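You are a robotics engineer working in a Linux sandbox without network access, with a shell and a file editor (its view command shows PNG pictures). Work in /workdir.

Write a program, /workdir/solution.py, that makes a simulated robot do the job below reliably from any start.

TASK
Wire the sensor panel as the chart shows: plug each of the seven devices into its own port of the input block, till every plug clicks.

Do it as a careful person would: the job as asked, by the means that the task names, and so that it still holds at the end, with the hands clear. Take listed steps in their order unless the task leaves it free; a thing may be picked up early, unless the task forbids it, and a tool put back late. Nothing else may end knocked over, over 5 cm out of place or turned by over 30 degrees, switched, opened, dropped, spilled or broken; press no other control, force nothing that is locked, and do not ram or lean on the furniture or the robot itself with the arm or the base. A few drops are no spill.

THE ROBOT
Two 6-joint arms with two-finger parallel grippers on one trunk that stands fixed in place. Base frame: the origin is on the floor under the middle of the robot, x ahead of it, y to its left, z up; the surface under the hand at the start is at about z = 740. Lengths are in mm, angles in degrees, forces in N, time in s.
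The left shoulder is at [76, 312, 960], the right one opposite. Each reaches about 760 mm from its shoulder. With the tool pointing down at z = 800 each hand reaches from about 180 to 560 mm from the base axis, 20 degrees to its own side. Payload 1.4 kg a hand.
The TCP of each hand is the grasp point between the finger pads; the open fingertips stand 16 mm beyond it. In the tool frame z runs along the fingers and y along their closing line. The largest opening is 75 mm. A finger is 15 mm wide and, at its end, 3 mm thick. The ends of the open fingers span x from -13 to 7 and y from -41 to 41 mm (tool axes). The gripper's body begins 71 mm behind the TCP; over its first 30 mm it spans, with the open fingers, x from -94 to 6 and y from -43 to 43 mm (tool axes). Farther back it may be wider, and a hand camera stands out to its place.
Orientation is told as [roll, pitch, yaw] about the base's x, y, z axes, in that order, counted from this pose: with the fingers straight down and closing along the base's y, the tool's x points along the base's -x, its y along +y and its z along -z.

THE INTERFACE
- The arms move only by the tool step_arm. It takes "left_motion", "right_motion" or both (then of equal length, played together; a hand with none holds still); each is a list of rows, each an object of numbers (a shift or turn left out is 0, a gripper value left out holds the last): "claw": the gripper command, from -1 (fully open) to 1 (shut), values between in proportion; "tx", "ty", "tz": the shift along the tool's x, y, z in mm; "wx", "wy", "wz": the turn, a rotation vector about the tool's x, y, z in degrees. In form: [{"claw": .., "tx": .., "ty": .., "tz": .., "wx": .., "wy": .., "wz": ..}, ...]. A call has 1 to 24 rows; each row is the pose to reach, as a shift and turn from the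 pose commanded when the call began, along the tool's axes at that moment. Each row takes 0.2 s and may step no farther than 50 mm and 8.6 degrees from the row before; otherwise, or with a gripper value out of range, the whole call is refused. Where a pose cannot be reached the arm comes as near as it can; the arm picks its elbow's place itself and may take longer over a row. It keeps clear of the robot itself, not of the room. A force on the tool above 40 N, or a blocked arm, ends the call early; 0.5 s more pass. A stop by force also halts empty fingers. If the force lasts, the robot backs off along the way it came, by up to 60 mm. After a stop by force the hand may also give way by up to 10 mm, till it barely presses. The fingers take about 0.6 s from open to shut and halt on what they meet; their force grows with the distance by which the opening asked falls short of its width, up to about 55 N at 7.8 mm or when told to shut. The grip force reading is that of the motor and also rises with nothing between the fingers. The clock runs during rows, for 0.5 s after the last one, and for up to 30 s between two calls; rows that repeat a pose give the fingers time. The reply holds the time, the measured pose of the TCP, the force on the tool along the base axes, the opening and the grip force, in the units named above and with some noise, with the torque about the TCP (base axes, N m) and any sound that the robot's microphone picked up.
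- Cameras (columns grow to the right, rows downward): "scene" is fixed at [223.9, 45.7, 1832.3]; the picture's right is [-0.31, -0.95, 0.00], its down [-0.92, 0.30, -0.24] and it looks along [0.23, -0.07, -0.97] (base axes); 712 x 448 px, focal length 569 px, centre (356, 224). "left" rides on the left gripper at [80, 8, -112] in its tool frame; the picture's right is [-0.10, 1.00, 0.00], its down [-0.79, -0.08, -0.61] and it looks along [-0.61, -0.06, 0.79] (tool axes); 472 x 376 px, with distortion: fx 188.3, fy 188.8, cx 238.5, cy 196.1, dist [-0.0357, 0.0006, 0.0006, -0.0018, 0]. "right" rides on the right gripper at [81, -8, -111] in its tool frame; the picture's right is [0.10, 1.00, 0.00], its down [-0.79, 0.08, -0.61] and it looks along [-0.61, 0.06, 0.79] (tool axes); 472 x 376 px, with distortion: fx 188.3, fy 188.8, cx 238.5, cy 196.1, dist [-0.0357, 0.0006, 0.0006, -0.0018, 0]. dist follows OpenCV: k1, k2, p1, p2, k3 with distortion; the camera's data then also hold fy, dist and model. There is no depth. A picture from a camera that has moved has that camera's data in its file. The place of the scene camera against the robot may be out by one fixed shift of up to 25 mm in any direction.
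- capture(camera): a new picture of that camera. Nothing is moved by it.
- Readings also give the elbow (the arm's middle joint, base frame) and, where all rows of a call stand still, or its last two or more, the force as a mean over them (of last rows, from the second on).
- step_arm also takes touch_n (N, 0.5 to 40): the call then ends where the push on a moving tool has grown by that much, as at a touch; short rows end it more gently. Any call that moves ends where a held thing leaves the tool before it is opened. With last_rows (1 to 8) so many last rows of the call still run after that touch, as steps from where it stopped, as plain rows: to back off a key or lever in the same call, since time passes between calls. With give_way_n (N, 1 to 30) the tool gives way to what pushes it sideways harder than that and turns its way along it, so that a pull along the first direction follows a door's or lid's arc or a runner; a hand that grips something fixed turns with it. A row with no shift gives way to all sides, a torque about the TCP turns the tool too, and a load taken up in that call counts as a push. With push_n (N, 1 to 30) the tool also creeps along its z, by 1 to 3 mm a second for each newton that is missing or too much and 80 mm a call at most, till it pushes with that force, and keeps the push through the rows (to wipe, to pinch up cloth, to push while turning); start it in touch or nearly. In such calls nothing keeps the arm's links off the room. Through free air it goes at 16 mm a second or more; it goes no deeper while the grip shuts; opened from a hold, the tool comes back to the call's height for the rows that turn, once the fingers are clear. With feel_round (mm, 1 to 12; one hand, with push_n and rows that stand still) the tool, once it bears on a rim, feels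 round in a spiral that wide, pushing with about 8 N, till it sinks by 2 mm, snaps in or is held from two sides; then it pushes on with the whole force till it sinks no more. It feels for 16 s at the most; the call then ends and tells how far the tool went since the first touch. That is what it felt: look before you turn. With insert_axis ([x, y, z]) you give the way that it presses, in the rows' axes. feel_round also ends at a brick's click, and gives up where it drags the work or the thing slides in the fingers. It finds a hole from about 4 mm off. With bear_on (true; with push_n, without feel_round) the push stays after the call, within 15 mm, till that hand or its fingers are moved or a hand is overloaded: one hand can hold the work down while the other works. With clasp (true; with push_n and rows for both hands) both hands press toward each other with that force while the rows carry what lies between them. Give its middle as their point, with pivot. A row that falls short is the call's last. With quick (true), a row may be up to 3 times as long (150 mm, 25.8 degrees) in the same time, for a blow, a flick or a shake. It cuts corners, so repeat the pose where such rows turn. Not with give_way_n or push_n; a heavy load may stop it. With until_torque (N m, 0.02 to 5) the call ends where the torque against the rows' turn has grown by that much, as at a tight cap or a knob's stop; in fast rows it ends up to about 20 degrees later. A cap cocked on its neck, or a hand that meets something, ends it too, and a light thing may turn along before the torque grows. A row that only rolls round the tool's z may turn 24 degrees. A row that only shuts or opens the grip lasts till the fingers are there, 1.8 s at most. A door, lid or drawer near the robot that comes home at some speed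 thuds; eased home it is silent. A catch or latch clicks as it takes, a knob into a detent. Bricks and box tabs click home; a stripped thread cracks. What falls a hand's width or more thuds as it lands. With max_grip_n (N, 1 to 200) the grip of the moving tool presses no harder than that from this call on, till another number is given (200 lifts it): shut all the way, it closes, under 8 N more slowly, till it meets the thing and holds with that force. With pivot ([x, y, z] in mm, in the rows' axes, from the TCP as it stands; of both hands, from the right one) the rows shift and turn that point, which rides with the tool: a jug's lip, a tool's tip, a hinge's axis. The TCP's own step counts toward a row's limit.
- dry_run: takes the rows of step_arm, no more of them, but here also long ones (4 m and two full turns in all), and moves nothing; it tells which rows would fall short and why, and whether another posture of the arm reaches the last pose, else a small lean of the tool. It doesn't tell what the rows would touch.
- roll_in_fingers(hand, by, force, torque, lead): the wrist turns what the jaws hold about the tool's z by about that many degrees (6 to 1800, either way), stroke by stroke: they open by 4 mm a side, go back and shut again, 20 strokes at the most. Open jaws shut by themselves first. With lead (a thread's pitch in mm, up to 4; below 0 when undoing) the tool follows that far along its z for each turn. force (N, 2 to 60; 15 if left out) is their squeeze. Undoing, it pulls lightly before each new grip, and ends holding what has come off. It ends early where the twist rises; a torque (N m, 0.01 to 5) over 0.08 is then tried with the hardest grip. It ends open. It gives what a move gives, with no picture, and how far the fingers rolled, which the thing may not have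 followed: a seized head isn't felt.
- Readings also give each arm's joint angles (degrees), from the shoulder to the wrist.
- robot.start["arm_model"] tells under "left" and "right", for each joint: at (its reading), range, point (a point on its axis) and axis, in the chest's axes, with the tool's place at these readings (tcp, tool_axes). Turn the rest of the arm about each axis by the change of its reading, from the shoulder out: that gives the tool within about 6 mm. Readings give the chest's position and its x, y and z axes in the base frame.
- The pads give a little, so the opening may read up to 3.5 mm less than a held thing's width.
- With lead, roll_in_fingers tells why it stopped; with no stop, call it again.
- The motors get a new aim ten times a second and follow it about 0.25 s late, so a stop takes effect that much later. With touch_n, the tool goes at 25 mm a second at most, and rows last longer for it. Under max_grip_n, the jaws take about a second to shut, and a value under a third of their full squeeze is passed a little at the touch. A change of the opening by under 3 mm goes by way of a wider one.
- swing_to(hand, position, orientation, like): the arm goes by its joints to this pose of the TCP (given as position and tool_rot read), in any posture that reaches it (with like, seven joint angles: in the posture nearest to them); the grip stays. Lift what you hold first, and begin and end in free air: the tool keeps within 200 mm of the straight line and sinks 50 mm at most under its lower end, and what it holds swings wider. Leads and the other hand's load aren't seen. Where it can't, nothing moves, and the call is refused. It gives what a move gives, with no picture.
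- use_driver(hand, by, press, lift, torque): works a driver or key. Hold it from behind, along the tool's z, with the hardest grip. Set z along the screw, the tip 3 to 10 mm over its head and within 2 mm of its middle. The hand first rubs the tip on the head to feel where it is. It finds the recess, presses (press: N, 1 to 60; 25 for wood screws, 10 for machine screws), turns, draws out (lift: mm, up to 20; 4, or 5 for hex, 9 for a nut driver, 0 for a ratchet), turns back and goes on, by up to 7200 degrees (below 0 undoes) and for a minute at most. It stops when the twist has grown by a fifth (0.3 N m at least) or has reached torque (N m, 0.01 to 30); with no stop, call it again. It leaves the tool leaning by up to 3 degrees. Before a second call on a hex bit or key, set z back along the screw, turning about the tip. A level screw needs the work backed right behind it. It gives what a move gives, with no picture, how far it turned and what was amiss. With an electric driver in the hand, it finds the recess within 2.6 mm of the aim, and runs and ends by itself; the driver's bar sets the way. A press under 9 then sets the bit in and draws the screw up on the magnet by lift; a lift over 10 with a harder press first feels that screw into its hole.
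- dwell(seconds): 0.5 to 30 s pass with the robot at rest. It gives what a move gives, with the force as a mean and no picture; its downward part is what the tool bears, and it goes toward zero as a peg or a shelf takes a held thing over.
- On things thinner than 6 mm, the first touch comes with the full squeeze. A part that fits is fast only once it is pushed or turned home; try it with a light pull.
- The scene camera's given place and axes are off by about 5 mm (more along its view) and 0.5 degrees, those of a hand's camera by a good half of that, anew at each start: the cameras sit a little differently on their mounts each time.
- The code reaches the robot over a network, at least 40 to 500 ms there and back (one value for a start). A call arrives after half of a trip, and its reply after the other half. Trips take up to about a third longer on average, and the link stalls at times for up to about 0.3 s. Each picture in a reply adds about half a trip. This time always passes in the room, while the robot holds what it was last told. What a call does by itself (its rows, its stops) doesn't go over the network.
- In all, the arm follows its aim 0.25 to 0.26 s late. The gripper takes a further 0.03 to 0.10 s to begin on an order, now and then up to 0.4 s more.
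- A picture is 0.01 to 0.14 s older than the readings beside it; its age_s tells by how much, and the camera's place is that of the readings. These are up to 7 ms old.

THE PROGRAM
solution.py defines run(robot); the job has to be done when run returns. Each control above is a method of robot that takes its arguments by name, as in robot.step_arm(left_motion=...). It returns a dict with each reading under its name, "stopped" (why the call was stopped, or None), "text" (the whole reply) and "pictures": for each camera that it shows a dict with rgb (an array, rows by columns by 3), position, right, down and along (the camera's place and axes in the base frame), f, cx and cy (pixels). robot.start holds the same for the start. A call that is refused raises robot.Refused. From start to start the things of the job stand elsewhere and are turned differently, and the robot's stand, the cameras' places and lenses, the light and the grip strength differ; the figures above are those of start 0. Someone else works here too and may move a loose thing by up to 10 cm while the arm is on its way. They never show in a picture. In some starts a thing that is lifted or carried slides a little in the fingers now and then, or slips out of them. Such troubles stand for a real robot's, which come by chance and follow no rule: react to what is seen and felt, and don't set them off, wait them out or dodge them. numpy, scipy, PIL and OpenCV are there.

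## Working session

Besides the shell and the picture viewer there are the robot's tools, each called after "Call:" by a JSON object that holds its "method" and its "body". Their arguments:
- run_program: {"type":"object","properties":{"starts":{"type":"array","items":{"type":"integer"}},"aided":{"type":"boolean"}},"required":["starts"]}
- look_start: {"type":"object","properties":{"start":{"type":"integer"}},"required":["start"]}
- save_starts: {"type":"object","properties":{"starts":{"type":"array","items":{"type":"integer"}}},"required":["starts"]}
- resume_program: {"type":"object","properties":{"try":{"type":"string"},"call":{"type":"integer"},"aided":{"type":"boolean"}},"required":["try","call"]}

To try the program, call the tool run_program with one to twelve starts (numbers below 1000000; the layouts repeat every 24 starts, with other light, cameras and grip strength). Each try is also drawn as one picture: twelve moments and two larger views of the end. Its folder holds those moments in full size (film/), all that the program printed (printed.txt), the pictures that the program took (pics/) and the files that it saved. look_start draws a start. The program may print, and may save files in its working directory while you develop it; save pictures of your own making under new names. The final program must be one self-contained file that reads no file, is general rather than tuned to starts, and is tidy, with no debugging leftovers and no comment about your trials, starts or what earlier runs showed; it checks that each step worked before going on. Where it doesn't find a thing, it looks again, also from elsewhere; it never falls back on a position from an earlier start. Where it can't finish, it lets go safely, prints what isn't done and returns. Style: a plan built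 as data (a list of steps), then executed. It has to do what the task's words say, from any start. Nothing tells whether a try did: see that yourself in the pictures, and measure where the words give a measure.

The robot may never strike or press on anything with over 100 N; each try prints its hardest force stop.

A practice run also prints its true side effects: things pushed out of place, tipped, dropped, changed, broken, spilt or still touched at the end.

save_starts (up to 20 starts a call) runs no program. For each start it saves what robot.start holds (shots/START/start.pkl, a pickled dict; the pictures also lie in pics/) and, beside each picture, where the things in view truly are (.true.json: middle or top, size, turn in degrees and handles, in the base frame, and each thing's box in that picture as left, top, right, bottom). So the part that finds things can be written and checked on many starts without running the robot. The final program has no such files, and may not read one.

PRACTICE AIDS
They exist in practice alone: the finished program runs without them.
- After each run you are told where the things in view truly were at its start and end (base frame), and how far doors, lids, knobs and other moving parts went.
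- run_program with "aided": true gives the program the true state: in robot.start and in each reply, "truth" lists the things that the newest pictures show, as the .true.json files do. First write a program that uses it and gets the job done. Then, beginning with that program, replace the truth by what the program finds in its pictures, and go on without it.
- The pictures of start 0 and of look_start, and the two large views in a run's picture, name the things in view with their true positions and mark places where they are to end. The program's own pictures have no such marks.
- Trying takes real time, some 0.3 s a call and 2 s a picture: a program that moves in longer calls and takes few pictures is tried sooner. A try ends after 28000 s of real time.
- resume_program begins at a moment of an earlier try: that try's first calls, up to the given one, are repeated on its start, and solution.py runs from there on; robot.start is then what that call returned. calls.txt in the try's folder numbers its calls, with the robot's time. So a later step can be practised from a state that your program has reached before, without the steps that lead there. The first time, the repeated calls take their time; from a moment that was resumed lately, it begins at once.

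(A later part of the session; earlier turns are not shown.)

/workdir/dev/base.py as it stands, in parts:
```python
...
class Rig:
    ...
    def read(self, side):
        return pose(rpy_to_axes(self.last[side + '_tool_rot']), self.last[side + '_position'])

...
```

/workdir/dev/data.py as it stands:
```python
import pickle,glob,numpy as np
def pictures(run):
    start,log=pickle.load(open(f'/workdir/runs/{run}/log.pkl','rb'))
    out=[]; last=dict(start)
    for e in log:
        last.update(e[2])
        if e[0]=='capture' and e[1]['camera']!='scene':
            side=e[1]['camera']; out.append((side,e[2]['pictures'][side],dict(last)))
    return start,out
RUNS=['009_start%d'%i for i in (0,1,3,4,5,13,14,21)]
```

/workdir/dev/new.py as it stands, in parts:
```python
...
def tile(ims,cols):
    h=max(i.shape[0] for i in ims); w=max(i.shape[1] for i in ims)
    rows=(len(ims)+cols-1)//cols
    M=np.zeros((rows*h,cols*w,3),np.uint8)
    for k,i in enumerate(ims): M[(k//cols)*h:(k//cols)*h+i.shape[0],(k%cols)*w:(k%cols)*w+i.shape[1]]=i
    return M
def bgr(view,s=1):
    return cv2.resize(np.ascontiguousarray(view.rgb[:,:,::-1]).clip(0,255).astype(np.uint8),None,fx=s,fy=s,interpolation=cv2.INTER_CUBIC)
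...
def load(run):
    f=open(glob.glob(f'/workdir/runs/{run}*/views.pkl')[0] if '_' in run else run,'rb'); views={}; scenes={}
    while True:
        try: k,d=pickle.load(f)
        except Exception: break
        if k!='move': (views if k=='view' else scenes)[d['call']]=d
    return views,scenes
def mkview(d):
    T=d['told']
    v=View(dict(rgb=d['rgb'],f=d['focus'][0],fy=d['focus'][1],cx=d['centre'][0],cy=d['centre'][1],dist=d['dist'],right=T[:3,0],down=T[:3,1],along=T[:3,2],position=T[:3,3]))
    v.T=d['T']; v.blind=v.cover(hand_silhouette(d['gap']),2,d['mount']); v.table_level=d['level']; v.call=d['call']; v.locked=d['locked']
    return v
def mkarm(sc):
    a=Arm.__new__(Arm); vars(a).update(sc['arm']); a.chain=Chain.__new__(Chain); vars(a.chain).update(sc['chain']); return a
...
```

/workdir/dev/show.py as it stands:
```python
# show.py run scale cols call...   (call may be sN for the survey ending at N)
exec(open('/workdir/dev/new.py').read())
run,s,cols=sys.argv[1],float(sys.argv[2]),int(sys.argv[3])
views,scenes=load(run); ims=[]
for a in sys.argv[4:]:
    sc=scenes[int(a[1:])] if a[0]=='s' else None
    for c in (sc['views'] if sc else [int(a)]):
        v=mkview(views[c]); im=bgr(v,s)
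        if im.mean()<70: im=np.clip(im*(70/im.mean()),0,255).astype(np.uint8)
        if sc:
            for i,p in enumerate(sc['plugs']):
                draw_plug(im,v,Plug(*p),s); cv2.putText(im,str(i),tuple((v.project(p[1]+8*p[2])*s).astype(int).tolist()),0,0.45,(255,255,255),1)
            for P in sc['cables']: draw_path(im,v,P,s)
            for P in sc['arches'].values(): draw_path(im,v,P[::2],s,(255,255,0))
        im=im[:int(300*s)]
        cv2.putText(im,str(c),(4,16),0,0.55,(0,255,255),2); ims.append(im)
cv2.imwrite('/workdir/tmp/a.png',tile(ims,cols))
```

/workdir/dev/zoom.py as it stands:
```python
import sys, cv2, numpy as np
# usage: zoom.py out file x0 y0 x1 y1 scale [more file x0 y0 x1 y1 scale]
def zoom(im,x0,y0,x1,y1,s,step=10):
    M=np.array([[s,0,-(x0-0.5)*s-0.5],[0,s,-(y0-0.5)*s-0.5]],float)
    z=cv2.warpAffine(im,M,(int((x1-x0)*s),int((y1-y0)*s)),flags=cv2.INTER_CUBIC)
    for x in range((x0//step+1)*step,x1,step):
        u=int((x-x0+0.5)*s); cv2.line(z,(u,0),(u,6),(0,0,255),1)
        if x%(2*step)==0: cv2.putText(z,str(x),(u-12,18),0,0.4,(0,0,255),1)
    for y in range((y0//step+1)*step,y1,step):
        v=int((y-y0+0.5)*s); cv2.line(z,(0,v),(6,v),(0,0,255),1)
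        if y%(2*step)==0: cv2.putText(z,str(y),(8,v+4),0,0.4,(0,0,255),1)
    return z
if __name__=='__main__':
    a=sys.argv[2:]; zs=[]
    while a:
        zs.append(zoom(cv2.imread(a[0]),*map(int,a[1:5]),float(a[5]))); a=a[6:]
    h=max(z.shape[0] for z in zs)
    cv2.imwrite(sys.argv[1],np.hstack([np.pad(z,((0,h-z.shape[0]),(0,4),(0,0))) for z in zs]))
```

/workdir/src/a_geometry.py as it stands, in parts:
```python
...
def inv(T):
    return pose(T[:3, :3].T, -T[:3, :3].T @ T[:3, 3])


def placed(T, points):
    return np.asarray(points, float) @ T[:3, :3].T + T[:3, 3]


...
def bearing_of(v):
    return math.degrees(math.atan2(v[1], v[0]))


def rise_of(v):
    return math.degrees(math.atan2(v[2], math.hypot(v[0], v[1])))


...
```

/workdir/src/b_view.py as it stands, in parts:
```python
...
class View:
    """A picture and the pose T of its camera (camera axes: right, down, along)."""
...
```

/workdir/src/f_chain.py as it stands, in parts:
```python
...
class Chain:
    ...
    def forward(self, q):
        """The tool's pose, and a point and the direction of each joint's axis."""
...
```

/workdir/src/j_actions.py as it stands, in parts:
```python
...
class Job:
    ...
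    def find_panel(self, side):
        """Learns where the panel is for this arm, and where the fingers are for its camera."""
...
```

```bash
cd /workdir; grep -h -A1 -E "leant|stopped in" runs/01[89]*/trace.txt | grep -v "^--" | sed -E 's/way \[.*stick \[[^]]*\]//' | cut -c1-250 | head -70; grep -h "side effects" runs/01[89]*/*.txt | head
```

```text
#254 t536 c157   call step_arm left F [-2.0, 0.4, 1.0] gap 14.0  ['stopped in row 10 (left hand): the arm was blocked; the commanded pose is now the measured one']
#254 t536 c158 pressed 27 1 F [-2.0, 0.4, 1.0] tip [ 4.9  0.3 -7.7] False
#54 t140 c42   call step_arm left F [-8.5, -9.4, 3.1] gap 32.0  ['the left forearm leant on something, up to 10 N']
#54 t140 c42   follow 1 miss [-1.9  0.9  0.1 -0.6 -0.1 -0. ]  q [-25.  59.  67.  74.  68.  42.]
#56 t142 c43   call step_arm left F [-2.0, -1.7, -0.8] gap 32.0  ['the left forearm leant on something, up to 15 N', 'stopped in row 4 (left hand): the arm was blocked; the commanded pose is now the measured one']
#56 t142 c43   follow 1 miss [-2.8  1.6  2.5 -4.8 -0.   1.4]  q [-25.  61.  68.  72.  67.  42.]
#59 t144 c43   call step_arm left F [2.6, -6.5, 6.9] gap 32.0  ['the left forearm leant on something, up to 14 N']
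#59 t144 c43   follow 1 miss [-2.2  0.9 -0.2 -0.1 -0.5  0. ]  q [-25.  61.  71.  66.  68.  44.]
#60 t146 c43   call step_arm left F [-9.5, -13.3, 7.0] gap 32.0  ['the left forearm leant on something, up to 16 N']
#60 t146 c43   follow 1 miss [-2.2  0.5  0.1 -0.2  0.5  0.1]  q [-25.  62.  71.  66.  67.  44.]
#61 t147 c43   call step_arm left F [-6.2, -12.4, 8.4] gap 32.0  ['the left forearm leant on something, up to 17 N']
#61 t147 c43   follow 0 miss [-2.1  0.2 -0.  -0.4 -0.6 -0. ]  q [-26.  64.  71.  65.  68.  44.]
#63 t149 c43   call step_arm left F [-1.3, -8.8, 6.9] gap 15.3  ['the left forearm leant on something, up to 13 N']
#64 t151 c43   call step_arm left F [5.1, 0.9, -5.6] gap 15.3  ['the left forearm leant on something, up to 11 N']
#64 t151 c43   follow 1 miss [-0.19 -0.74 -0.    0.08  0.2  -0.05]  q [-25.  61.  71.  69.  68.  44.]
#66 t154 c44   call step_arm left F [-3.7, -0.9, -2.3] gap 0.0  ['stopped in row 10 (left hand): the held thing left the tool; the commanded pose is now the measured one']
#66 t154 c44   follow 1 miss [ -0.5 -53.   27.8 -23.9 -21.9 -38.1]  q [ -9.  17. 102.  50.  95.  27.]
#972 t2190 c531   call step_arm right F [-0.9, -0.4, 1.8] gap 14.3  ['stopped in row 22 (right hand): the arm was blocked; the commanded pose is now the measured one']
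#972 t2190 c531 pressed 27 5 F [-0.9, -0.4, 1.8] tip [10.3  3.6 -7.4] False
#285 t686 c231   call step_arm right F [-0.5, 0.2, 2.2] gap 14.1  ['heard: snap', 'stopped in row 10 (right hand): the arm was blocked; the commanded pose is now the measured one']
#285 t686 c231 pressed 27 1 F [-0.5, 0.2, 2.2] tip [ 0.4  0.6 -6.7] True
#130 t268 c67   call step_arm left F [-2.6, 1.2, 1.6] gap 14.1  ['stopped in row 10 (left hand): the arm was blocked; the commanded pose is now the measured one']
#130 t268 c67 pressed 27 1 F [-2.6, 1.2, 1.6] tip [ 3.4 -4.8 -5.4] False
#737 t1367 c241   call step_arm left F [-1.2, 1.5, 2.9] gap 14.4  ['heard: snap', 'stopped in row 22 (left hand): the arm was blocked; the commanded pose is now the measured one']
#737 t1367 c241 pressed 27 5 F [-1.2, 1.5, 2.9] tip [-0.2 -1.4 -6.6] True
#953 t1730 c290   call step_arm left F [0.0, 2.1, 1.6] gap 14.1  ['stopped in row 22 (left hand): the arm was blocked; the commanded pose is now the measured one']
#953 t1730 c290 pressed 27 5 F [0.0, 2.1, 1.6] tip [11.6 -5.2 -2.1] False
#2 t4 c1   call step_arm left F [3.4, -0.1, 3.1] gap 75.3  ['the left forearm leant on something, up to 23 N', 'stopped in row 11 (left hand): the arm was blocked (forearm on something outside); the commanded pose is now the measured one']
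#2 t4 c1   follow 1 miss [-9.2  4.3 -3.2 -3.5  2.5 -8.6]  q [-21.  -2. 108.  77.  87. -21.] F [3.4, -0.1, 3.1]
#4 t6 c1   call step_arm left F [0.1, -0.5, 1.6] gap 75.3  ['the left forearm leant on something, up to 30 N', 'stopped in row 3 (left hand): the arm was blocked (forearm on something outside); the commanded pose is now the measured one']
#4 t6 c1   follow 1 miss [-9.2  3.5 -1.6 -6.3  3.4 -5. ]  q [-21.  -1. 106.  79.  87. -25.] F [0.1, -0.5, 1.6]
#6 t9 c1   call step_arm right F [-5.6, 3.9, -3.6] gap 74.9  ['the left forearm leant on something, up to 5 N']
#6 t9 c1   follow 1 miss [ 0.77  0.11 -0.53  0.45 -0.45  0.07]  q [-31.   2. 105.  73.  90. -30.] F [-5.6, 3.9, -3.6]
#46 t91 c22   call step_arm left F [3.9, 1.6, 0.8] gap 14.2  ['the left forearm leant on something, up to 51 N', 'hardest press of base, trunk or arm so far: 50 N', 'stopped in row 23 (left hand): the arm was blocked (forearm on something outside); t
#46 t91 c22   follow 1 miss [ 5.6 -8.4  2.2 -2.1  1.6 -4.9]  q [ 48. -31. 123.  47. 123.  32.] F [3.9, 1.6, 0.8]
#47 t93 c24   call swing_to left F [0.4, 0.8, -0.1] gap 14.2 {'hand': 'left'} ['the left forearm leant on something, up to 26 N', 'hardest press of base, trunk or arm so far: 50 N']
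#48 t98 c24   call step_arm left F [-7.5, 3.0, 2.3] gap 14.2  ['the left forearm leant on something, up to 5 N', 'hardest press of base, trunk or arm so far: 50 N']
#48 t98 c24   follow 1 miss [ 0.02 -0.09 -0.02 -0.54  0.31  0.19]  q [ 34.  33. 117. -28.  92.   3.] F [-7.5, 3.0, 2.3]
#180 t284 c43   call step_arm left F [-0.5, 1.0, 2.0] gap 13.8  ['hardest press of base, trunk or arm so far: 50 N', 'stopped in row 10 (left hand): the arm was blocked; the commanded pose is now the measured one']
#180 t284 c43 pressed 18 1 F [-0.5, 1.0, 2.0] tip [ 7.2 -2.8 -7.8] False
#601 t1074 c208   call step_arm left F [0.1, 0.6, 0.9] gap 14.3  ['hardest press of base, trunk or arm so far: 50 N', 'stopped in row 1 (left hand): the force on the tool passed its limit at 40 N (the readings are from after the stop); the commanded 
#602 t1075 c208   call swing_to left F [0.0, 0.2, 0.2] gap 14.3 {'hand': 'left'} ['hardest press of base, trunk or arm so far: 50 N']
#606 t1082 c208   call step_arm left F [-0.1, -2.1, -2.6] gap 0.2  ['heard: thud', 'hardest press of base, trunk or arm so far: 50 N', 'stopped in row 18 (left hand): the held thing left the tool; the commanded pose is now the measured one']
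#606 t1082 c208   follow 1 miss [-14.5 -31.9   6.1 -12.9 -16.7 -46.9]  q [ 24. -16. 121.  60. 105.  47.] F [-0.1, -2.1, -2.6]
#790 t1414 c264   call step_arm left F [-5.6, -2.2, -0.2] gap 32.1  ['the left forearm leant on something, up to 12 N', 'hardest press of base, trunk or arm so far: 50 N', 'stopped in row 4 (left hand): the arm was blocked; the commanded pose is now 
#790 t1414 c264   follow 1 miss [ -8.6  -2.4  31.6 -48.6  -9.9  38.4]  q [-17.  24. 114.  52.  66.  72.] F [-5.6, -2.2, -0.2]
#821 t1475 c278   call step_arm left F [-1.5, -1.0, -2.0] gap 14.2  ['the left forearm leant on something, up to 15 N', 'hardest press of base, trunk or arm so far: 50 N', 'stopped in row 6 (left hand): the arm was blocked; the commanded pose is now 
#821 t1475 c278   follow 1 miss [ 29.7  65.6 -11.1 -52.7  17.7  13.6]  q [ 24. -49. 151.  25.  99.   8.] F [-1.5, -1.0, -2.0]
#823 t1477 c278   call step_arm left F [-0.4, 0.9, -3.6] gap 14.2  ['the left forearm leant on something, up to 35 N', 'hardest press of base, trunk or arm so far: 50 N', 'stopped in row 3 (left hand): the arm was blocked (forearm on something outsid
#823 t1477 c278   follow 1 miss [ 26.5  62.7 -11.  -52.8   9.7   7.5]  q [ 25. -47. 153.  22. 102.   9.] F [-0.4, 0.9, -3.6]
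#824 t1478 c278   call swing_to left F [0.0, -1.6, 0.1] gap 14.2 {'hand': 'left'} ['the left forearm leant on something, up to 5 N', 'hardest press of base, trunk or arm so far: 50 N']
#825 t1479 c278   call step_arm left F [0.8, -2.8, -1.3] gap 14.2  ['the left forearm leant on something, up to 15 N', 'hardest press of base, trunk or arm so far: 50 N', 'stopped in row 3 (left hand): the arm was blocked; the commanded pose is now t
#825 t1479 c278   follow 1 miss [ 27.8  60.9 -16.1 -43.6  18.5  15.3]  q [ 27. -43. 154.  20. 103.  11.] F [0.8, -2.8, -1.3]
#689 t1279 c309   call step_arm left F [-1.4, 0.8, 1.0] gap 14.4  ['stopped in row 22 (left hand): the arm was blocked; the commanded pose is now the measured one']
#689 t1279 c309 pressed 27 5 F [-1.4, 0.8, 1.0] tip [ 3.4 -2.9 -2. ] False
#825 t1557 c374   call step_arm left F [-3.2, -1.9, -5.8] gap 2.1  ['stopped in row 18 (left hand): the force on the tool passed its limit at 42 N (the readings are from after the stop); the commanded pose is now the me']
#825 t1557 c374   follow 1 miss [ -4.3 -21.3  15.5  16.8   1.7 -23.8]  q [ 14.  22. 103.  23.  89.  24.] F [-3.2, -1.9, -5.8]
#201 t381 c102   call step_arm right F [0.2, -0.7, 0.2] gap 21.0  ['stopped in row 1 (right hand): the force on the tool passed its limit at 40 N (the readings are from after the stop); the commanded pose is now the me']
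#202 t382 c102   call swing_to right F [0.2, 0.0, 0.5] gap 21.1 {'hand': 'right'} []
#330 t581 c109   call step_arm left F [-1.6, 1.2, 2.4] gap 14.4  ['stopped in row 22 (left hand): the arm was blocked; the commanded pose is now the measured one']
#330 t581 c109 pressed 27 5 F [-1.6, 1.2, 2.4] tip [ 6.5 -4.8 -7.4] False
```

```bash
cd /workdir; python3 - <<'E'
import pickle,glob
s=pickle.load(open(sorted(glob.glob('shots/*/start.pkl'))[0],'rb'))
for k,v in s['arm_model']['left'].items(): print(k,v)
E
```

```text
at [-36.94, 5.12, 0.0, 102.36, 72.76, 90.26, -36.0]
range [[-148.0, 173.0], [-88.0, 118.0], [0.0, 0.0], [2.0, 175.0], [-88.0, 88.0], [2.0, 178.0], [-118.0, 118.0]]
point [[60.0, 300.0, -40.9], [76.0, 312.0, 0.0], [76.0, 312.0, 0.0], [94.8, 326.2, 262.9], [296.0, 477.4, 246.6], [327.3, 501.0, 172.4], [295.5, 477.3, 137.3]]
axis [[0.0, 0.0, -1.0], [-0.601, 0.7993, 0.0], [0.0, 0.0, 0.0], [-0.601, 0.7993, 0.0], [-0.601, 0.7993, 0.0], [0.7993, 0.601, -0.0041], [0.0061, -0.0012, 1.0]]
slides [False, False, False, False, False, False, False]
tcp [250.8, 476.7, 6.5]
tool_axes [[-0.9998, -0.0164, 0.006], [-0.0164, 0.9999, 0.0013], [-0.0061, 0.0012, -1.0]]
```

View /workdir/runs/019_start4/film.png

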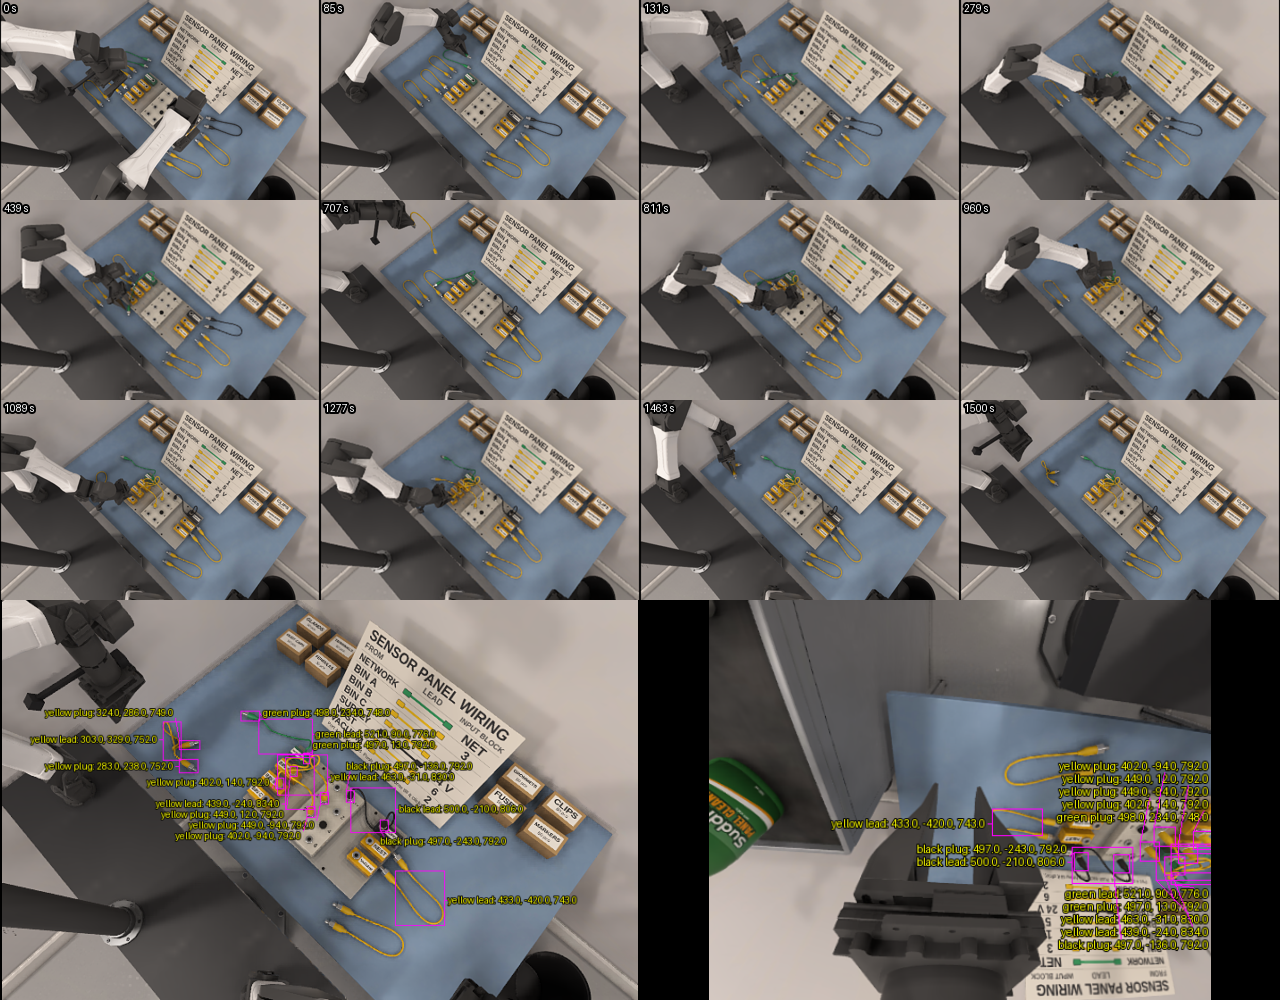

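```bash
cd /workdir; grep -l leant runs/*/trace.txt; head -20 runs/019_start4/trace.txt | cut -c1-330; ls shots shots/4 shots/4/pics
```

```text
runs/009_start4/trace.txt
runs/018_start1/trace.txt
runs/019_start4/trace.txt
#0 t0 c1 === STEP rest ['left']
#1 t1 c1   call swing_to left F [0.7, -0.7, -0.7] gap 75.3 {'hand': 'left'} []
#2 t4 c1   call step_arm left F [3.4, -0.1, 3.1] gap 75.3  ['the left forearm leant on something, up to 23 N', 'stopped in row 11 (left hand): the arm was blocked (forearm on something outside); the commanded pose is now the measured one']
#2 t4 c1   follow 1 miss [-9.2  4.3 -3.2 -3.5  2.5 -8.6] way [-1.  1. -1.  1.  0. -1.] sag [0. 0. 0. 0. 0. 0.] stick [1. 1. 1. 1. 1. 1.] q [-21.  -2. 108.  77.  87. -21.] F [3.4, -0.1, 3.1]
#3 t5 c1   call swing_to left F [2.1, -0.8, 1.2] gap 75.3 {'hand': 'left'} []
#4 t6 c1   call step_arm left F [0.1, -0.5, 1.6] gap 75.3  ['the left forearm leant on something, up to 30 N', 'stopped in row 3 (left hand): the arm was blocked (forearm on something outside); the commanded pose is now the measured one']
#4 t6 c1   follow 1 miss [-9.2  3.5 -1.6 -6.3  3.4 -5. ] way [-1.  1. -1. -1.  1. -1.] sag [0. 0. 0. 0. 0. 0.] stick [1. 1. 1. 1. 1. 1.] q [-21.  -1. 106.  79.  87. -25.] F [0.1, -0.5, 1.6]
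#4 t6 c1 === STEP rest ['right']
#5 t7 c1   call swing_to right F [0.9, -0.5, 1.0] gap 74.9 {'hand': 'right'} []
#6 t9 c1   call step_arm right F [-5.6, 3.9, -3.6] gap 74.9  ['the left forearm leant on something, up to 5 N']
#6 t9 c1   follow 1 miss [ 0.77  0.11 -0.53  0.45 -0.45  0.07] way [-1.  1. -1.  1.  1. -1.] sag [0. 0. 0. 0. 0. 0.] stick [1. 1. 1. 1. 1. 1.] q [-31.   2. 105.  73.  90. -30.] F [-5.6, 3.9, -3.6]
#6 t9 c1 === STEP find_panel ['left']
#7 t10 c1   call swing_to left F [0.4, -0.5, 0.5] gap 75.3 {'hand': 'left'} []
#8 t12 c1   follow 1 miss [-0.45 -0.26 -0.41  0.58  0.3   0.25] way [ 1.  1. -1. -1. -1.  1.] sag [0. 0. 0. 0. 0. 0.] stick [1. 1. 1. 1. 1. 1.] q [17. 35. 70. 78. 85. 61.] F [-8.7, 2.5, -2.3]
#9 t12 c2 first lock 0.715261958997722 [ 423.9 -110.8  746.1]
#10 t12 c2 look left share 0.73 surprise [-12.7  -1.7  -7.8   0.3  -2.3   0.1]
#11 t16 c2   follow 1 miss [-0.24 -0.35 -0.01 -0.03  0.18 -0.19] way [ 1.  1. -1. -1.  1. -1.] sag [-0.2  -0.12 -0.18  0.26  0.13  0.11] stick [1. 1. 1. 1. 1. 1.] q [43. 50. 53. 72. 96. 43.] F [-8.2, 7.8, -1.4]
#12 t16 c3 look left share 0.70 surprise [ 0.2  2.5 -0.2  0.9  0.5 -0.2]
#13 t19 c3   follow 1 miss [ 0.2 -0.1  0.2 -1.  -0.4 -0.4] way [-1. -1.  1. -1. -1. -1.] sag [-0.29 -0.26 -0.17  0.22  0.2   0.02] stick [0.9 1.  1.  1.  1.  1. ] q [ 35.  13. 123.   6.  86.  -3.] F [5.8, -6.1, -2.0]
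#14 t19 c5 look left share 0.62 surprise [-0.5  2.1  0.6  0.3 -0.2  0. ]
shots:
0
1
10
11
12
13
14
15
16
17
18
19
2
20
21
22
23
3
4
5
6
7
8
9

shots/4:
pics
start.pkl

shots/4/pics:
000_left.json
000_left.png
000_left.true.json
000_right.json
000_right.png
000_right.true.json
000_scene.json
000_scene.png
000_scene.true.json
```

```bash
cd /workdir; python3 - <<'E'
exec(open('/workdir/dev/new.py').read())
views,scenes=load('019_start4')
sel=[]
for c,d in views.items():
    a=d['T'][:3,2]
    if a[2]>-0.45: sel.append((c,d['side'],round(bearing_of(a)),round(rise_of(a))))
print([s for s in sel if s[1]=='right'][:12], [s for s in sel if s[1]=='left' and s[2]>-15][:12])
s=pickle.load(open('shots/4/start.pkl','rb'))
print({k:v for k,v in s.items() if k not in('pictures','text','arm_model')})
print(s['pictures']['scene']['position'])
ims=[cv2.imread(f'shots/4/pics/000_{n}.png') for n in ('left','right','scene')]
c=[s for s in sel if s[1]=='right'][0][0]
ims.append(cv2.rotate(bgr(mkview(views[c])),cv2.ROTATE_180))
cv2.imwrite('tmp/a.png',tile(ims,2))
E
```

```text
[(24, 'right', 43, -12), (289, 'right', 13, -27), (310, 'right', 24, 10), (312, 'right', 24, 10), (316, 'right', 24, 12), (327, 'right', 14, -26), (336, 'right', 19, -18), (350, 'right', 28, 5), (352, 'right', 28, 6), (358, 'right', 29, 7)] []
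{'stopped': None, 't': 0.0, 'left_position': [266.8, 62.7, 970.5], 'left_tool_rot': [0.2, -0.8, -0.7], 'left_ft_force': [-0.5, -0.2, -0.4], 'left_torque': [0.0, -0.03, -0.03], 'left_finger_gap': 75.3, 'left_grasp_force': 0.0, 'left_joint angles': [43.8, 15.7, 0.0, 88.7, 75.2, 90.7, 43.1], 'left_elbow': [127.9, 236.3, 1214.3], 'right_position': [293.7, -263.2, 968.5], 'right_tool_rot': [0.7, -0.2, 0.5], 'right_ft_force': [-0.2, 0.4, 0.5], 'right_torque': [0.02, 0.0, 0.01], 'right_finger_gap': 74.9, 'right_grasp_force': 0.2, 'right_joint angles': [7.2, 1.5, 0.0, 105.6, 72.5, 89.3, 6.7], 'right_elbow': [89.1, -299.0, 1223.2], 'chest position': [-0.1, -0.1, 960.1], 'chest axes': [[1.0, 0.0, 0.0], [0.0, 1.0, 0.0], [0.0, 0.0, 1.0]]}
[ 206.2 -345.1 1699.1]
```

View /workdir/tmp/a.png

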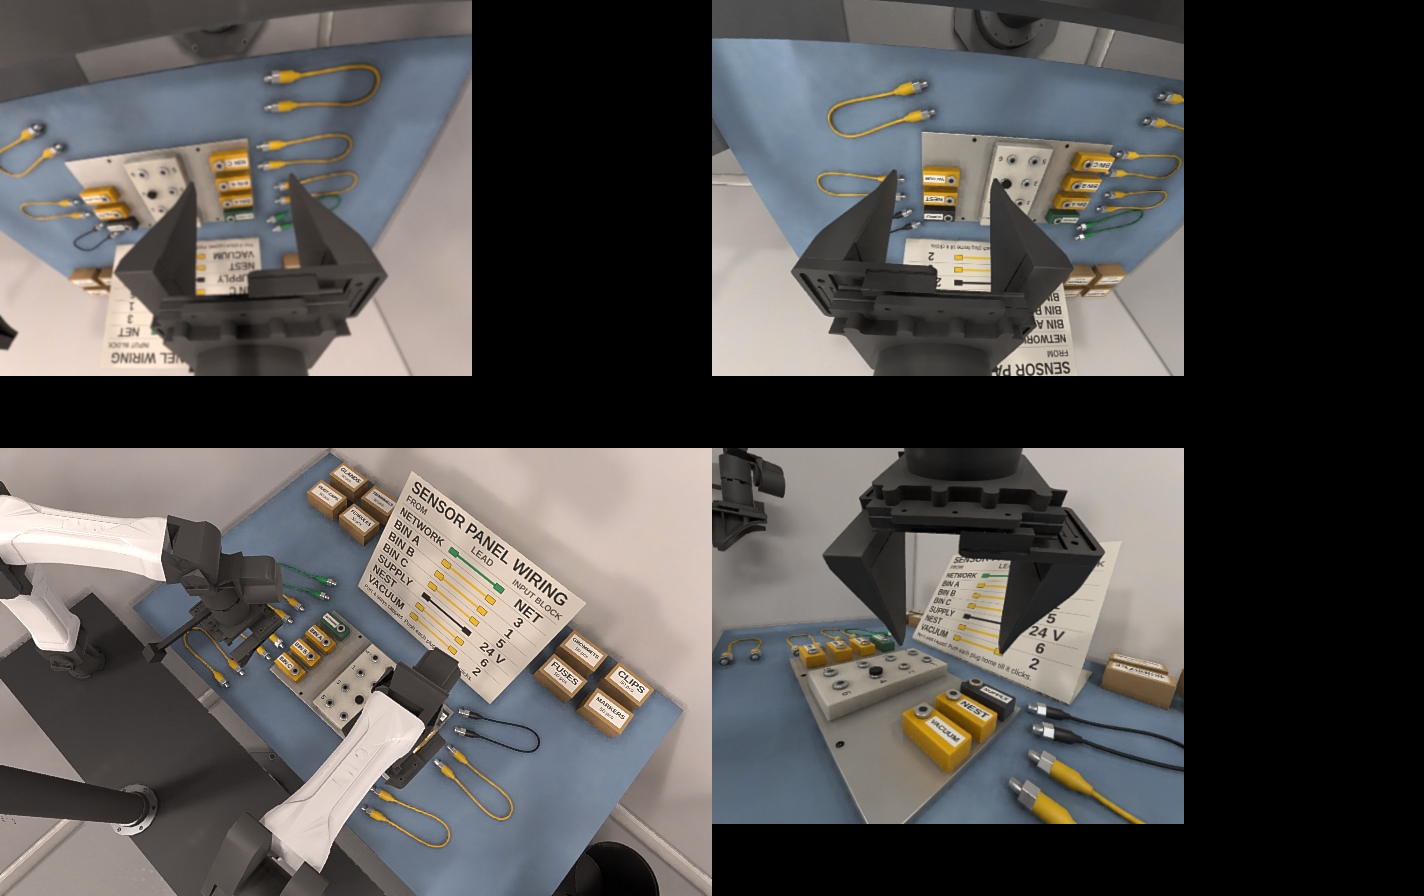

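```bash
cd /workdir; python3 - <<'E'
exec(open('/workdir/dev/new.py').read())
for run,qs in (('019_start4',[[-21,-2,108,77,87,-21],[-21,-1,106,79,87,-25],[48,-31,123,47,123,32],[-17,24,114,52,66,72],[24,-49,151,25,99,8],[27,-43,154,20,103,11]]),('018_start1',[[-25,59,67,74,68,42],[-25,61,71,66,68,44]])):
    views,scenes=load(run); arm=mkarm([s for s in scenes.values() if s['side']=='left'][0])
    print(run, inv(arm.base)[:3,3])
    for q in qs:
        F,P,A=arm.chain.forward(np.array(q,float))
        print(q,'elbow',placed(arm.base,P[2]).round(),'j4',placed(arm.base,P[3]).round(),'j5',placed(arm.base,P[4]).round(),'j6',placed(arm.base,P[5]).round(),'tcp',placed(arm.base,F[:3,3]).round())
import json
ims=[]
for n in range(24):
    s=pickle.load(open(f'shots/{n}/start.pkl','rb'))
    t=json.load(open(f'shots/{n}/pics/000_scene.true.json'))
    v=View(s['pictures']['scene']); T,share,_=find_panel(v,740); p=(v.told@inv(T))[:3,3]
    print(n,p.round(),round(share,2),'L',np.round(s['left_position']),'R',np.round(s['right_position']))
    im=cv2.resize(cv2.imread(f'shots/{n}/pics/000_scene.png'),(400,252)); cv2.putText(im,str(n),(4,20),0,0.7,(0,0,255),2); ims.append(im)
cv2.imwrite('tmp/a.png',tile(ims,4))
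E
```

```text
019_start4 [ 423.87 -110.76  740.  ]
[-21, -2, 108, 77, 87, -21] elbow [-349.  419.  484.] j4 [-112.  506.  474.] j5 [-79. 519. 398.] j6 [-117.  503.  365.] tcp [-165.  494.  236.]
[-21, -1, 106, 79, 87, -25] elbow [-344.  420.  484.] j4 [-108.  508.  479.] j5 [-76. 520. 402.] j6 [-114.  504.  370.] tcp [-164.  498.  241.]
[48, -31, 123, 47, 123, 32] elbow [-435.  502.  446.] j4 [-272.  317.  498.] j5 [-221.  258.  468.] j6 [-213.  278.  420.] tcp [-140.  273.  303.]
[-17, 24, 114, 52, 66, 72] elbow [-237.  451.  461.] j4 [-36. 509. 319.] j5 [-11. 517. 240.] j6 [-50. 490. 215.] tcp [-54. 394. 116.]
[24, -49, 151, 25, 99, 8] elbow [-522.  490.  393.] j4 [-293.  385.  401.] j5 [-217.  350.  388.] j6 [-211.  353.  335.] tcp [-135.  334.  222.]
[27, -43, 154, 20, 103, 11] elbow [-501.  489.  413.] j4 [-279.  373.  381.] j5 [-207.  335.  363.] j6 [-203.  342.  310.] tcp [-132.  329.  193.]
018_start1 [476.09 -22.27 740.  ]
[-25, 59, 67, 74, 68, 42] elbow [-201.  423.  356.] j4 [  9. 525. 260.] j5 [ 20. 531. 177.] j6 [-18. 498. 160.] tcp [-46. 399.  68.]
[-25, 61, 71, 66, 68, 44] elbow [-197.  425.  348.] j4 [  3. 522. 229.] j5 [ 16. 529. 146.] j6 [-21. 496. 127.] tcp [-44. 398.  32.]
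0 [484.  28. 747.] 0.84 L [251. 477. 967.] R [ 274. -448.  966.]
1 [ 141. -247.  725.] 0.21 L [270. 450. 966.] R [ 255. -475. 1023.]
2 [ 539. -661.  740.] 0.0 L [272. 446. 967.] R [ 249. -476.  967.]
3 [472. -15. 743.] 0.83 L [ 264.  459. 1004.] R [ 262. -467. 1015.]
4 [ 443. -131.  757.] 0.54 L [267.  63. 970.] R [ 294. -263.  968.]
5 [ 260. -658.  740.] 0.0 L [ 269.  456. 1009.] R [ 259. -471.  967.]
6 [ 127. -102.  747.] 0.06 L [265. 456. 992.] R [ 259. -466.  967.]
7 [ 147. -575.  749.] 0.13 L [250. 476. 966.] R [ 271. -447.  965.]
8 [ 395. -753.  736.] 0.27 L [311. 115. 970.] R [ 297. -151.  968.]
9 [146. -72. 750.] 0.14 L [266. 451. 992.] R [ 256. -471. 1013.]
10 [151. -69. 716.] 0.11 L [351. 275. 968.] R [ 290. -416.  965.]
11 [165.   1. 732.] 0.11 L [265. 455. 966.] R [ 258. -469.  967.]
12 [ 431. -288.  750.] 0.14 L [ 266.  461. 1000.] R [ 259. -464.  967.]
13 [140. -85. 734.] 0.11 L [ 253.  475. 1013.] R [ 272. -449.  966.]
14 [455. -19. 746.] 0.88 L [ 273.  455. 1011.] R [ 368. -202.  969.]
15 [485. -32. 741.] 0.85 L [271. 456. 966.] R [ 344. -197.  969.]
16 [468.  34. 749.] 0.8 L [ 252.  476. 1019.] R [ 272. -447.  968.]
17 [135.  19. 752.] 0.11 L [ 234.  494. 1012.] R [ 282. -427.  991.]
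18 [ 442. -101.  742.] 0.52 L [ 266.   66. 1012.] R [ 303. -253.  969.]
19 [135. 249. 745.] 0.12 L [268. 452. 989.] R [ 255. -474.  966.]
20 [ 217. -208.  738.] 0.1 L [266.  62. 970.] R [ 237. -490.  966.]
21 [149. -81. 742.] 0.07 L [268. 459. 966.] R [ 262. -469.  966.]
22 [146. 313. 758.] 0.24 L [270. 446. 990.] R [ 252. -477. 1008.]
23 [ 123. -378.  722.] 0.06 L [267.  64. 969.] R [ 320. -231.  968.]
```

View /workdir/tmp/a.png

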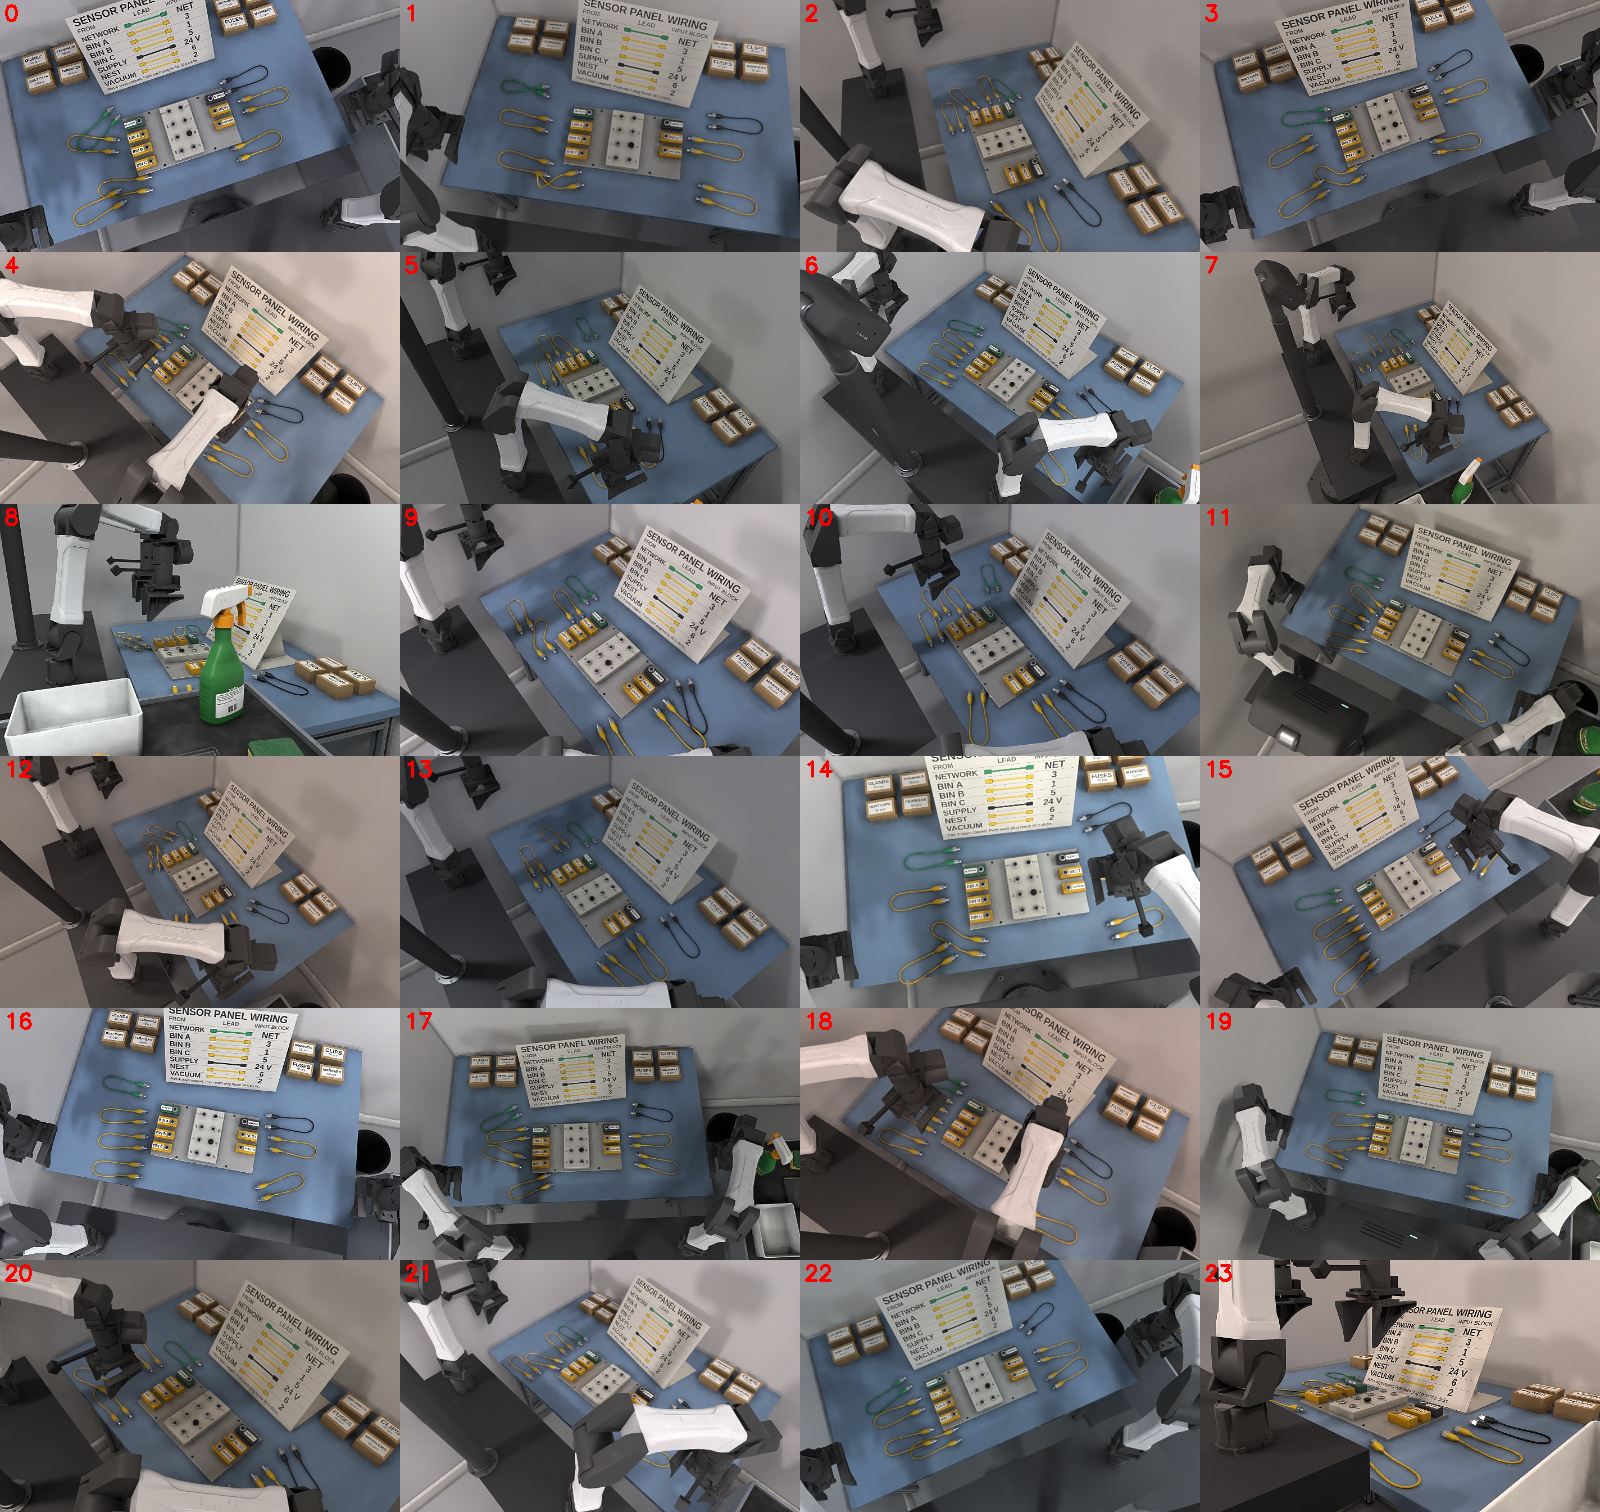

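```bash
cd /workdir; grep -E "^#(59[0-9]|60[0-9]) " runs/019_start4/trace.txt | grep -vE "TRUTH|WATCH" | sed -E 's/way \[.*stick \[[^]]*\]//' | cut -c1-300; grep -E "^#(19[2-9]|20[0-5]) " runs/019_start6/trace.txt | grep -vE "TRUTH|WATCH" | sed -E 's/way \[.*stick \[[^]]*\]//' | cut -c1-250; python3 -c "
import json
t=json.load(open('/workdir/shots/0/pics/000_scene.true.json'))
t=t if isinstance(t,list) else t.get('things',t)
print([x for x in t if 'plug' in x['name']][:2])"; python3 dev/show.py 019_start4 2 2 596 598 600 604
```

```text
#590 t1050 c197   call step_arm left F [5.5, -2.3, 1.9] gap 0.0  ['hardest press of base, trunk or arm so far: 50 N']
#590 t1050 c197   follow 1 miss [-0.22 -0.29  0.39 -0.4  -0.58 -0.65]  q [ 18.  26.  84.  60.  80. -40.] F [5.5, -2.3, 1.9]
#591 t1050 c197 look left share 0.62 surprise [-0.05  0.48 -0.02  0.02 -0.05  0.15]
#591 t1050 c205 survey [(0, 'g', 0.55, 76, 343, 8, 112, 0), (1, 'g', 0.36, 88, 119, 49, -39, -16), (2, 'y', 0.68, -197, 251, 8, -93, 0), (3, 'y', 0.75, -154, 250, 8, -92, 0)] {(2, 3): 0.67, (3, 2): 0.66}
#591 t1050 c205 choices True [(([-197.,  251.]), ([59.,  0.,  0., 32.]), 0.0), (([-154.,  250.]), ([59.,  0.,  0., 32.]), 0.0)]
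#591 t1050 c205 chosen [59.  0.  0. 32.]
#591 t1050 c206 route cost 3.8 length 3.5
#592 t1065 c207   call step_arm left F [3.8, 0.0, -4.0] gap 32.2  ['hardest press of base, trunk or arm so far: 50 N']
#593 t1066 c207   call step_arm left F [0.2, -0.5, -1.0] gap 32.2  ['hardest press of base, trunk or arm so far: 50 N']
#593 t1066 c207   follow 1 miss [-0.1  0.   0.3 -1.1 -0.3  1.3]  q [  9.  18. 147.  14.  58.  97.] F [0.2, -0.5, -1.0]
#594 t1066 c207 look left share 0.72 surprise [-0.69  0.09  0.11 -0.1   0.14 -0.12]
#594 t1066 c207 refit [-0.09 -0.23  0.  ] 0 0 0.81 0.7
#595 t1069 c207   call step_arm left F [0.5, -0.3, 4.0] gap 32.2  ['hardest press of base, trunk or arm so far: 50 N']
#595 t1069 c207   follow 1 miss [-0.17 -0.25 -0.3   0.74  0.77 -0.24]  q [  9.  27. 148.   3.  57.  98.] F [0.5, -0.3, 4.0]
#596 t1069 c207 look left share 0.61 surprise [-0.76 -0.25 -0.11 -0.06  0.29 -0.03]
#596 t1069 c207 refit [-0.47  0.03  0.  ] 1 0 0.72 0.72
#596 t1069 c207 settle [-1.1 -1.   2.6]
#597 t1070 c207   call step_arm left F [-1.2, 1.9, 9.4] gap 31.7  ['hardest press of base, trunk or arm so far: 50 N']
#597 t1070 c207   follow 0 miss [ 0.3  0.6 -0.1 -1.1  1.   0.6]  q [  9.  30. 148.  -0.  57.  99.] F [-1.2, 1.9, 9.4]
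#598 t1072 c207   call step_arm left F [-5.2, 4.7, 14.3] gap 31.8  ['hardest press of base, trunk or arm so far: 50 N']
#598 t1072 c207   follow 0 miss [ 0.9  1.1 -0.2 -1.8  2.4  0.7]  q [  8.  31. 148.  -1.  56.  99.] F [-5.2, 4.7, 14.3]
#599 t1073 c207   call step_arm left F [-6.4, 11.7, 22.7] gap 31.5  ['hardest press of base, trunk or arm so far: 50 N']
#599 t1073 c207   follow 0 miss [ 1.6  2.3 -0.4 -3.2  3.8  0.7]  q [  7.  32. 148.  -2.  54.  99.] F [-6.4, 11.7, 22.7]
#600 t1073 c208 look left share 0.56 surprise [ 0.45  0.14  0.49 -0.04  0.02 -0.01]
#600 t1073 c208 at grip, tool off [0.9 1.  2.3]
#600 t1073 c208 held back 33.2 deep -0.6 side 0.2 lean 55
#601 t1074 c208   call step_arm left F [0.1, 0.6, 0.9] gap 14.3  ['hardest press of base, trunk or arm so far: 50 N', 'stopped in row 1 (left hand): the force on the tool passed its limit at 40 N (the readings are from after the stop); the commanded pose is now the mea']
#602 t1075 c208   call swing_to left F [0.0, 0.2, 0.2] gap 14.3 {'hand': 'left'} ['hardest press of base, trunk or arm so far: 50 N']
#603 t1077 c208   call step_arm left F [2.7, 0.9, -4.3] gap 14.3  ['hardest press of base, trunk or arm so far: 50 N']
#603 t1077 c208   follow 1 miss [ 0.12  0.72 -0.13 -0.02  0.01  0.01]  q [  7.  23. 148.   6.  54.  99.] F [2.7, 0.9, -4.3]
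#604 t1077 c208 look left share 0.68 surprise [ 0.23  0.53  0.05 -0.06  0.05  0.16]
#604 t1077 c208 hold gap 14.3 slide 0.5 score 0.49 tip [27.4  0.  30.6]
#605 t1077 c208 hang for [-104.  307.    8.] 4.0 give 0 [  9. -47. 127.  47.  89.   0.]
#606 t1082 c208   call step_arm left F [-0.1, -2.1, -2.6] gap 0.2  ['heard: thud', 'hardest press of base, trunk or arm so far: 50 N', 'stopped in row 18 (left hand): the held thing left the tool; the commanded pose is now the measured one']
#606 t1082 c208   follow 1 miss [-14.5 -31.9   6.1 -12.9 -16.7 -46.9]  q [ 24. -16. 121.  60. 105.  47.] F [-0.1, -2.1, -2.6]
#606 t1082 c210 yaws [(-20, 0.0), (-25, 0.0), (-15, 0.0), (-30, 0.0), (-10, 0.0), (-35, 0.1)]
#607 t1084 c210   call swing_to left F [0.2, 0.3, -1.0] gap 0.2 {'hand': 'left'} ['hardest press of base, trunk or arm so far: 50 N']
#608 t1089 c210   call step_arm left F [0.8, 0.5, 4.0] gap 0.2  ['hardest press of base, trunk or arm so far: 50 N']
#608 t1089 c210   follow 1 miss [ 0.11 -0.2   0.15 -0.28  0.41  0.  ]  q [ 53.  17. 138. -24. 115.  22.] F [0.8, 0.5, 4.0]
#192 t364 c92 look right share 0.66 surprise [ 0.03  0.13  0.04 -0.01 -0.04 -0.05]
#192 t364 c100 survey [(0, 'b', 0.67, -87, -200, 8, -166, 0), (1, 'b', 0.34, 8, -200, 13, -156, -13)] {}
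#192 t364 c100 ties [(([ -87., -200.,    8.]), 0.13), (([   8., -200.,   13.]), 0.03)]
#192 t364 c100 choices True []
#192 t364 c101 choices False [(([ -87., -200.]), ([105., -18.,   0.,  32.,  33.]), 2.3)]
#192 t364 c101 chosen [105. -18.   0.  32.  33.]
#193 t374 c101   follow 1 miss [ 0.38  0.22 -0.48 -0.11 -0.33  0.13]  q [  4.  27. 116.  29.  70.  -7.] F [-6.0, 1.1, 0.0]
#194 t374 c101 look right share 0.54 surprise [-0.83  0.64  0.12 -0.01  0.25  0.16]
#194 t374 c101 refit [ 0.5 -0.2  0. ] 1 0 0.7 0.58
#195 t376 c101   follow 1 miss [-0.07  0.18 -0.35  0.29 -0.1  -0.04]  q [  4.  31. 117.  23.  69.  -8.] F [1.0, -1.3, 3.0]
#196 t376 c102 look right share 0.45 surprise [-0.57  0.62  0.11 -0.04  0.15  0.1 ]
#196 t376 c102 refit [0.8  0.66 0.  ] -1 0 0.67 0.67
#196 t376 c102 settle [-1.4 -2.1  1.6]
#197 t378 c102   follow 0 miss [ 0.02  0.56  0.35 -0.95 -0.22 -0.43]  q [  4.  34. 117.  21.  69.  -7.] F [-0.2, -2.2, 8.0]
#198 t379 c102   follow 0 miss [ 0.   1.4  0.5 -1.8 -0.1 -0.3]  q [  4.  34. 117.  20.  69.  -7.] F [-1.8, -1.6, 10.7]
#199 t380 c102   follow 0 miss [ 0.   2.5  0.6 -3.1 -0.1 -0.3]  q [  4.  34. 117.  20.  69.  -7.] F [-1.3, -2.0, 14.8]
#200 t380 c102 look right share 0.45 surprise [-0.11  0.2   0.13 -0.06  0.08  0.05]
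#200 t380 c102 at grip, tool off [ 1.2 -1.5  1.8]
#200 t380 c102 held back 33.2 deep -4.8 side 1.2 lean 105
#201 t381 c102   call step_arm right F [0.2, -0.7, 0.2] gap 21.0  ['stopped in row 1 (right hand): the force on the tool passed its limit at 40 N (the readings are from after the stop); the commanded pose is now the me']
#202 t382 c102   call swing_to right F [0.2, 0.0, 0.5] gap 21.1 {'hand': 'right'} []
#203 t383 c102   follow 1 miss [-0.04 -0.37  0.45  0.2  -0.07 -0.05]  q [  4.  30. 115.  25.  69.  -7.] F [-0.3, -0.3, -2.8]
#204 t383 c102 look right share 0.52 surprise [-0.26  0.25 -0.02 -0.05  0.13  0.03]
#204 t383 c102 hold gap 21.2 slide 6.0 score -0.05 tip [39.2 -0.   5.4]
#204 t383 c102 SETBACK 24 V the plug is not in the fingers
[{'name': 'green plug', 'centre': [620.0, 264.0, 748.0], 'size': [19.0, 16.0, 53.0], 'yaw': 32.0, 'tilt': 91, 'foot_top_z': [735.0, 761.0], 'box': [180, 189, 202, 211]}, {'name': 'green plug', 'centre': [583.0, 245.0, 748.0], 'size': [19.0, 16.0, 53.0], 'yaw': 35.0, 'tilt': 91, 'foot_top_z': [735.0, 761.0], 'box': [195, 203, 216, 226]}]Traceback (most recent call last):
  File "/workdir/dev/show.py", line 8, in <module>
    v=mkview(views[c]); im=bgr(v,s)
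             ~~~~~^^^
KeyError: 598
```

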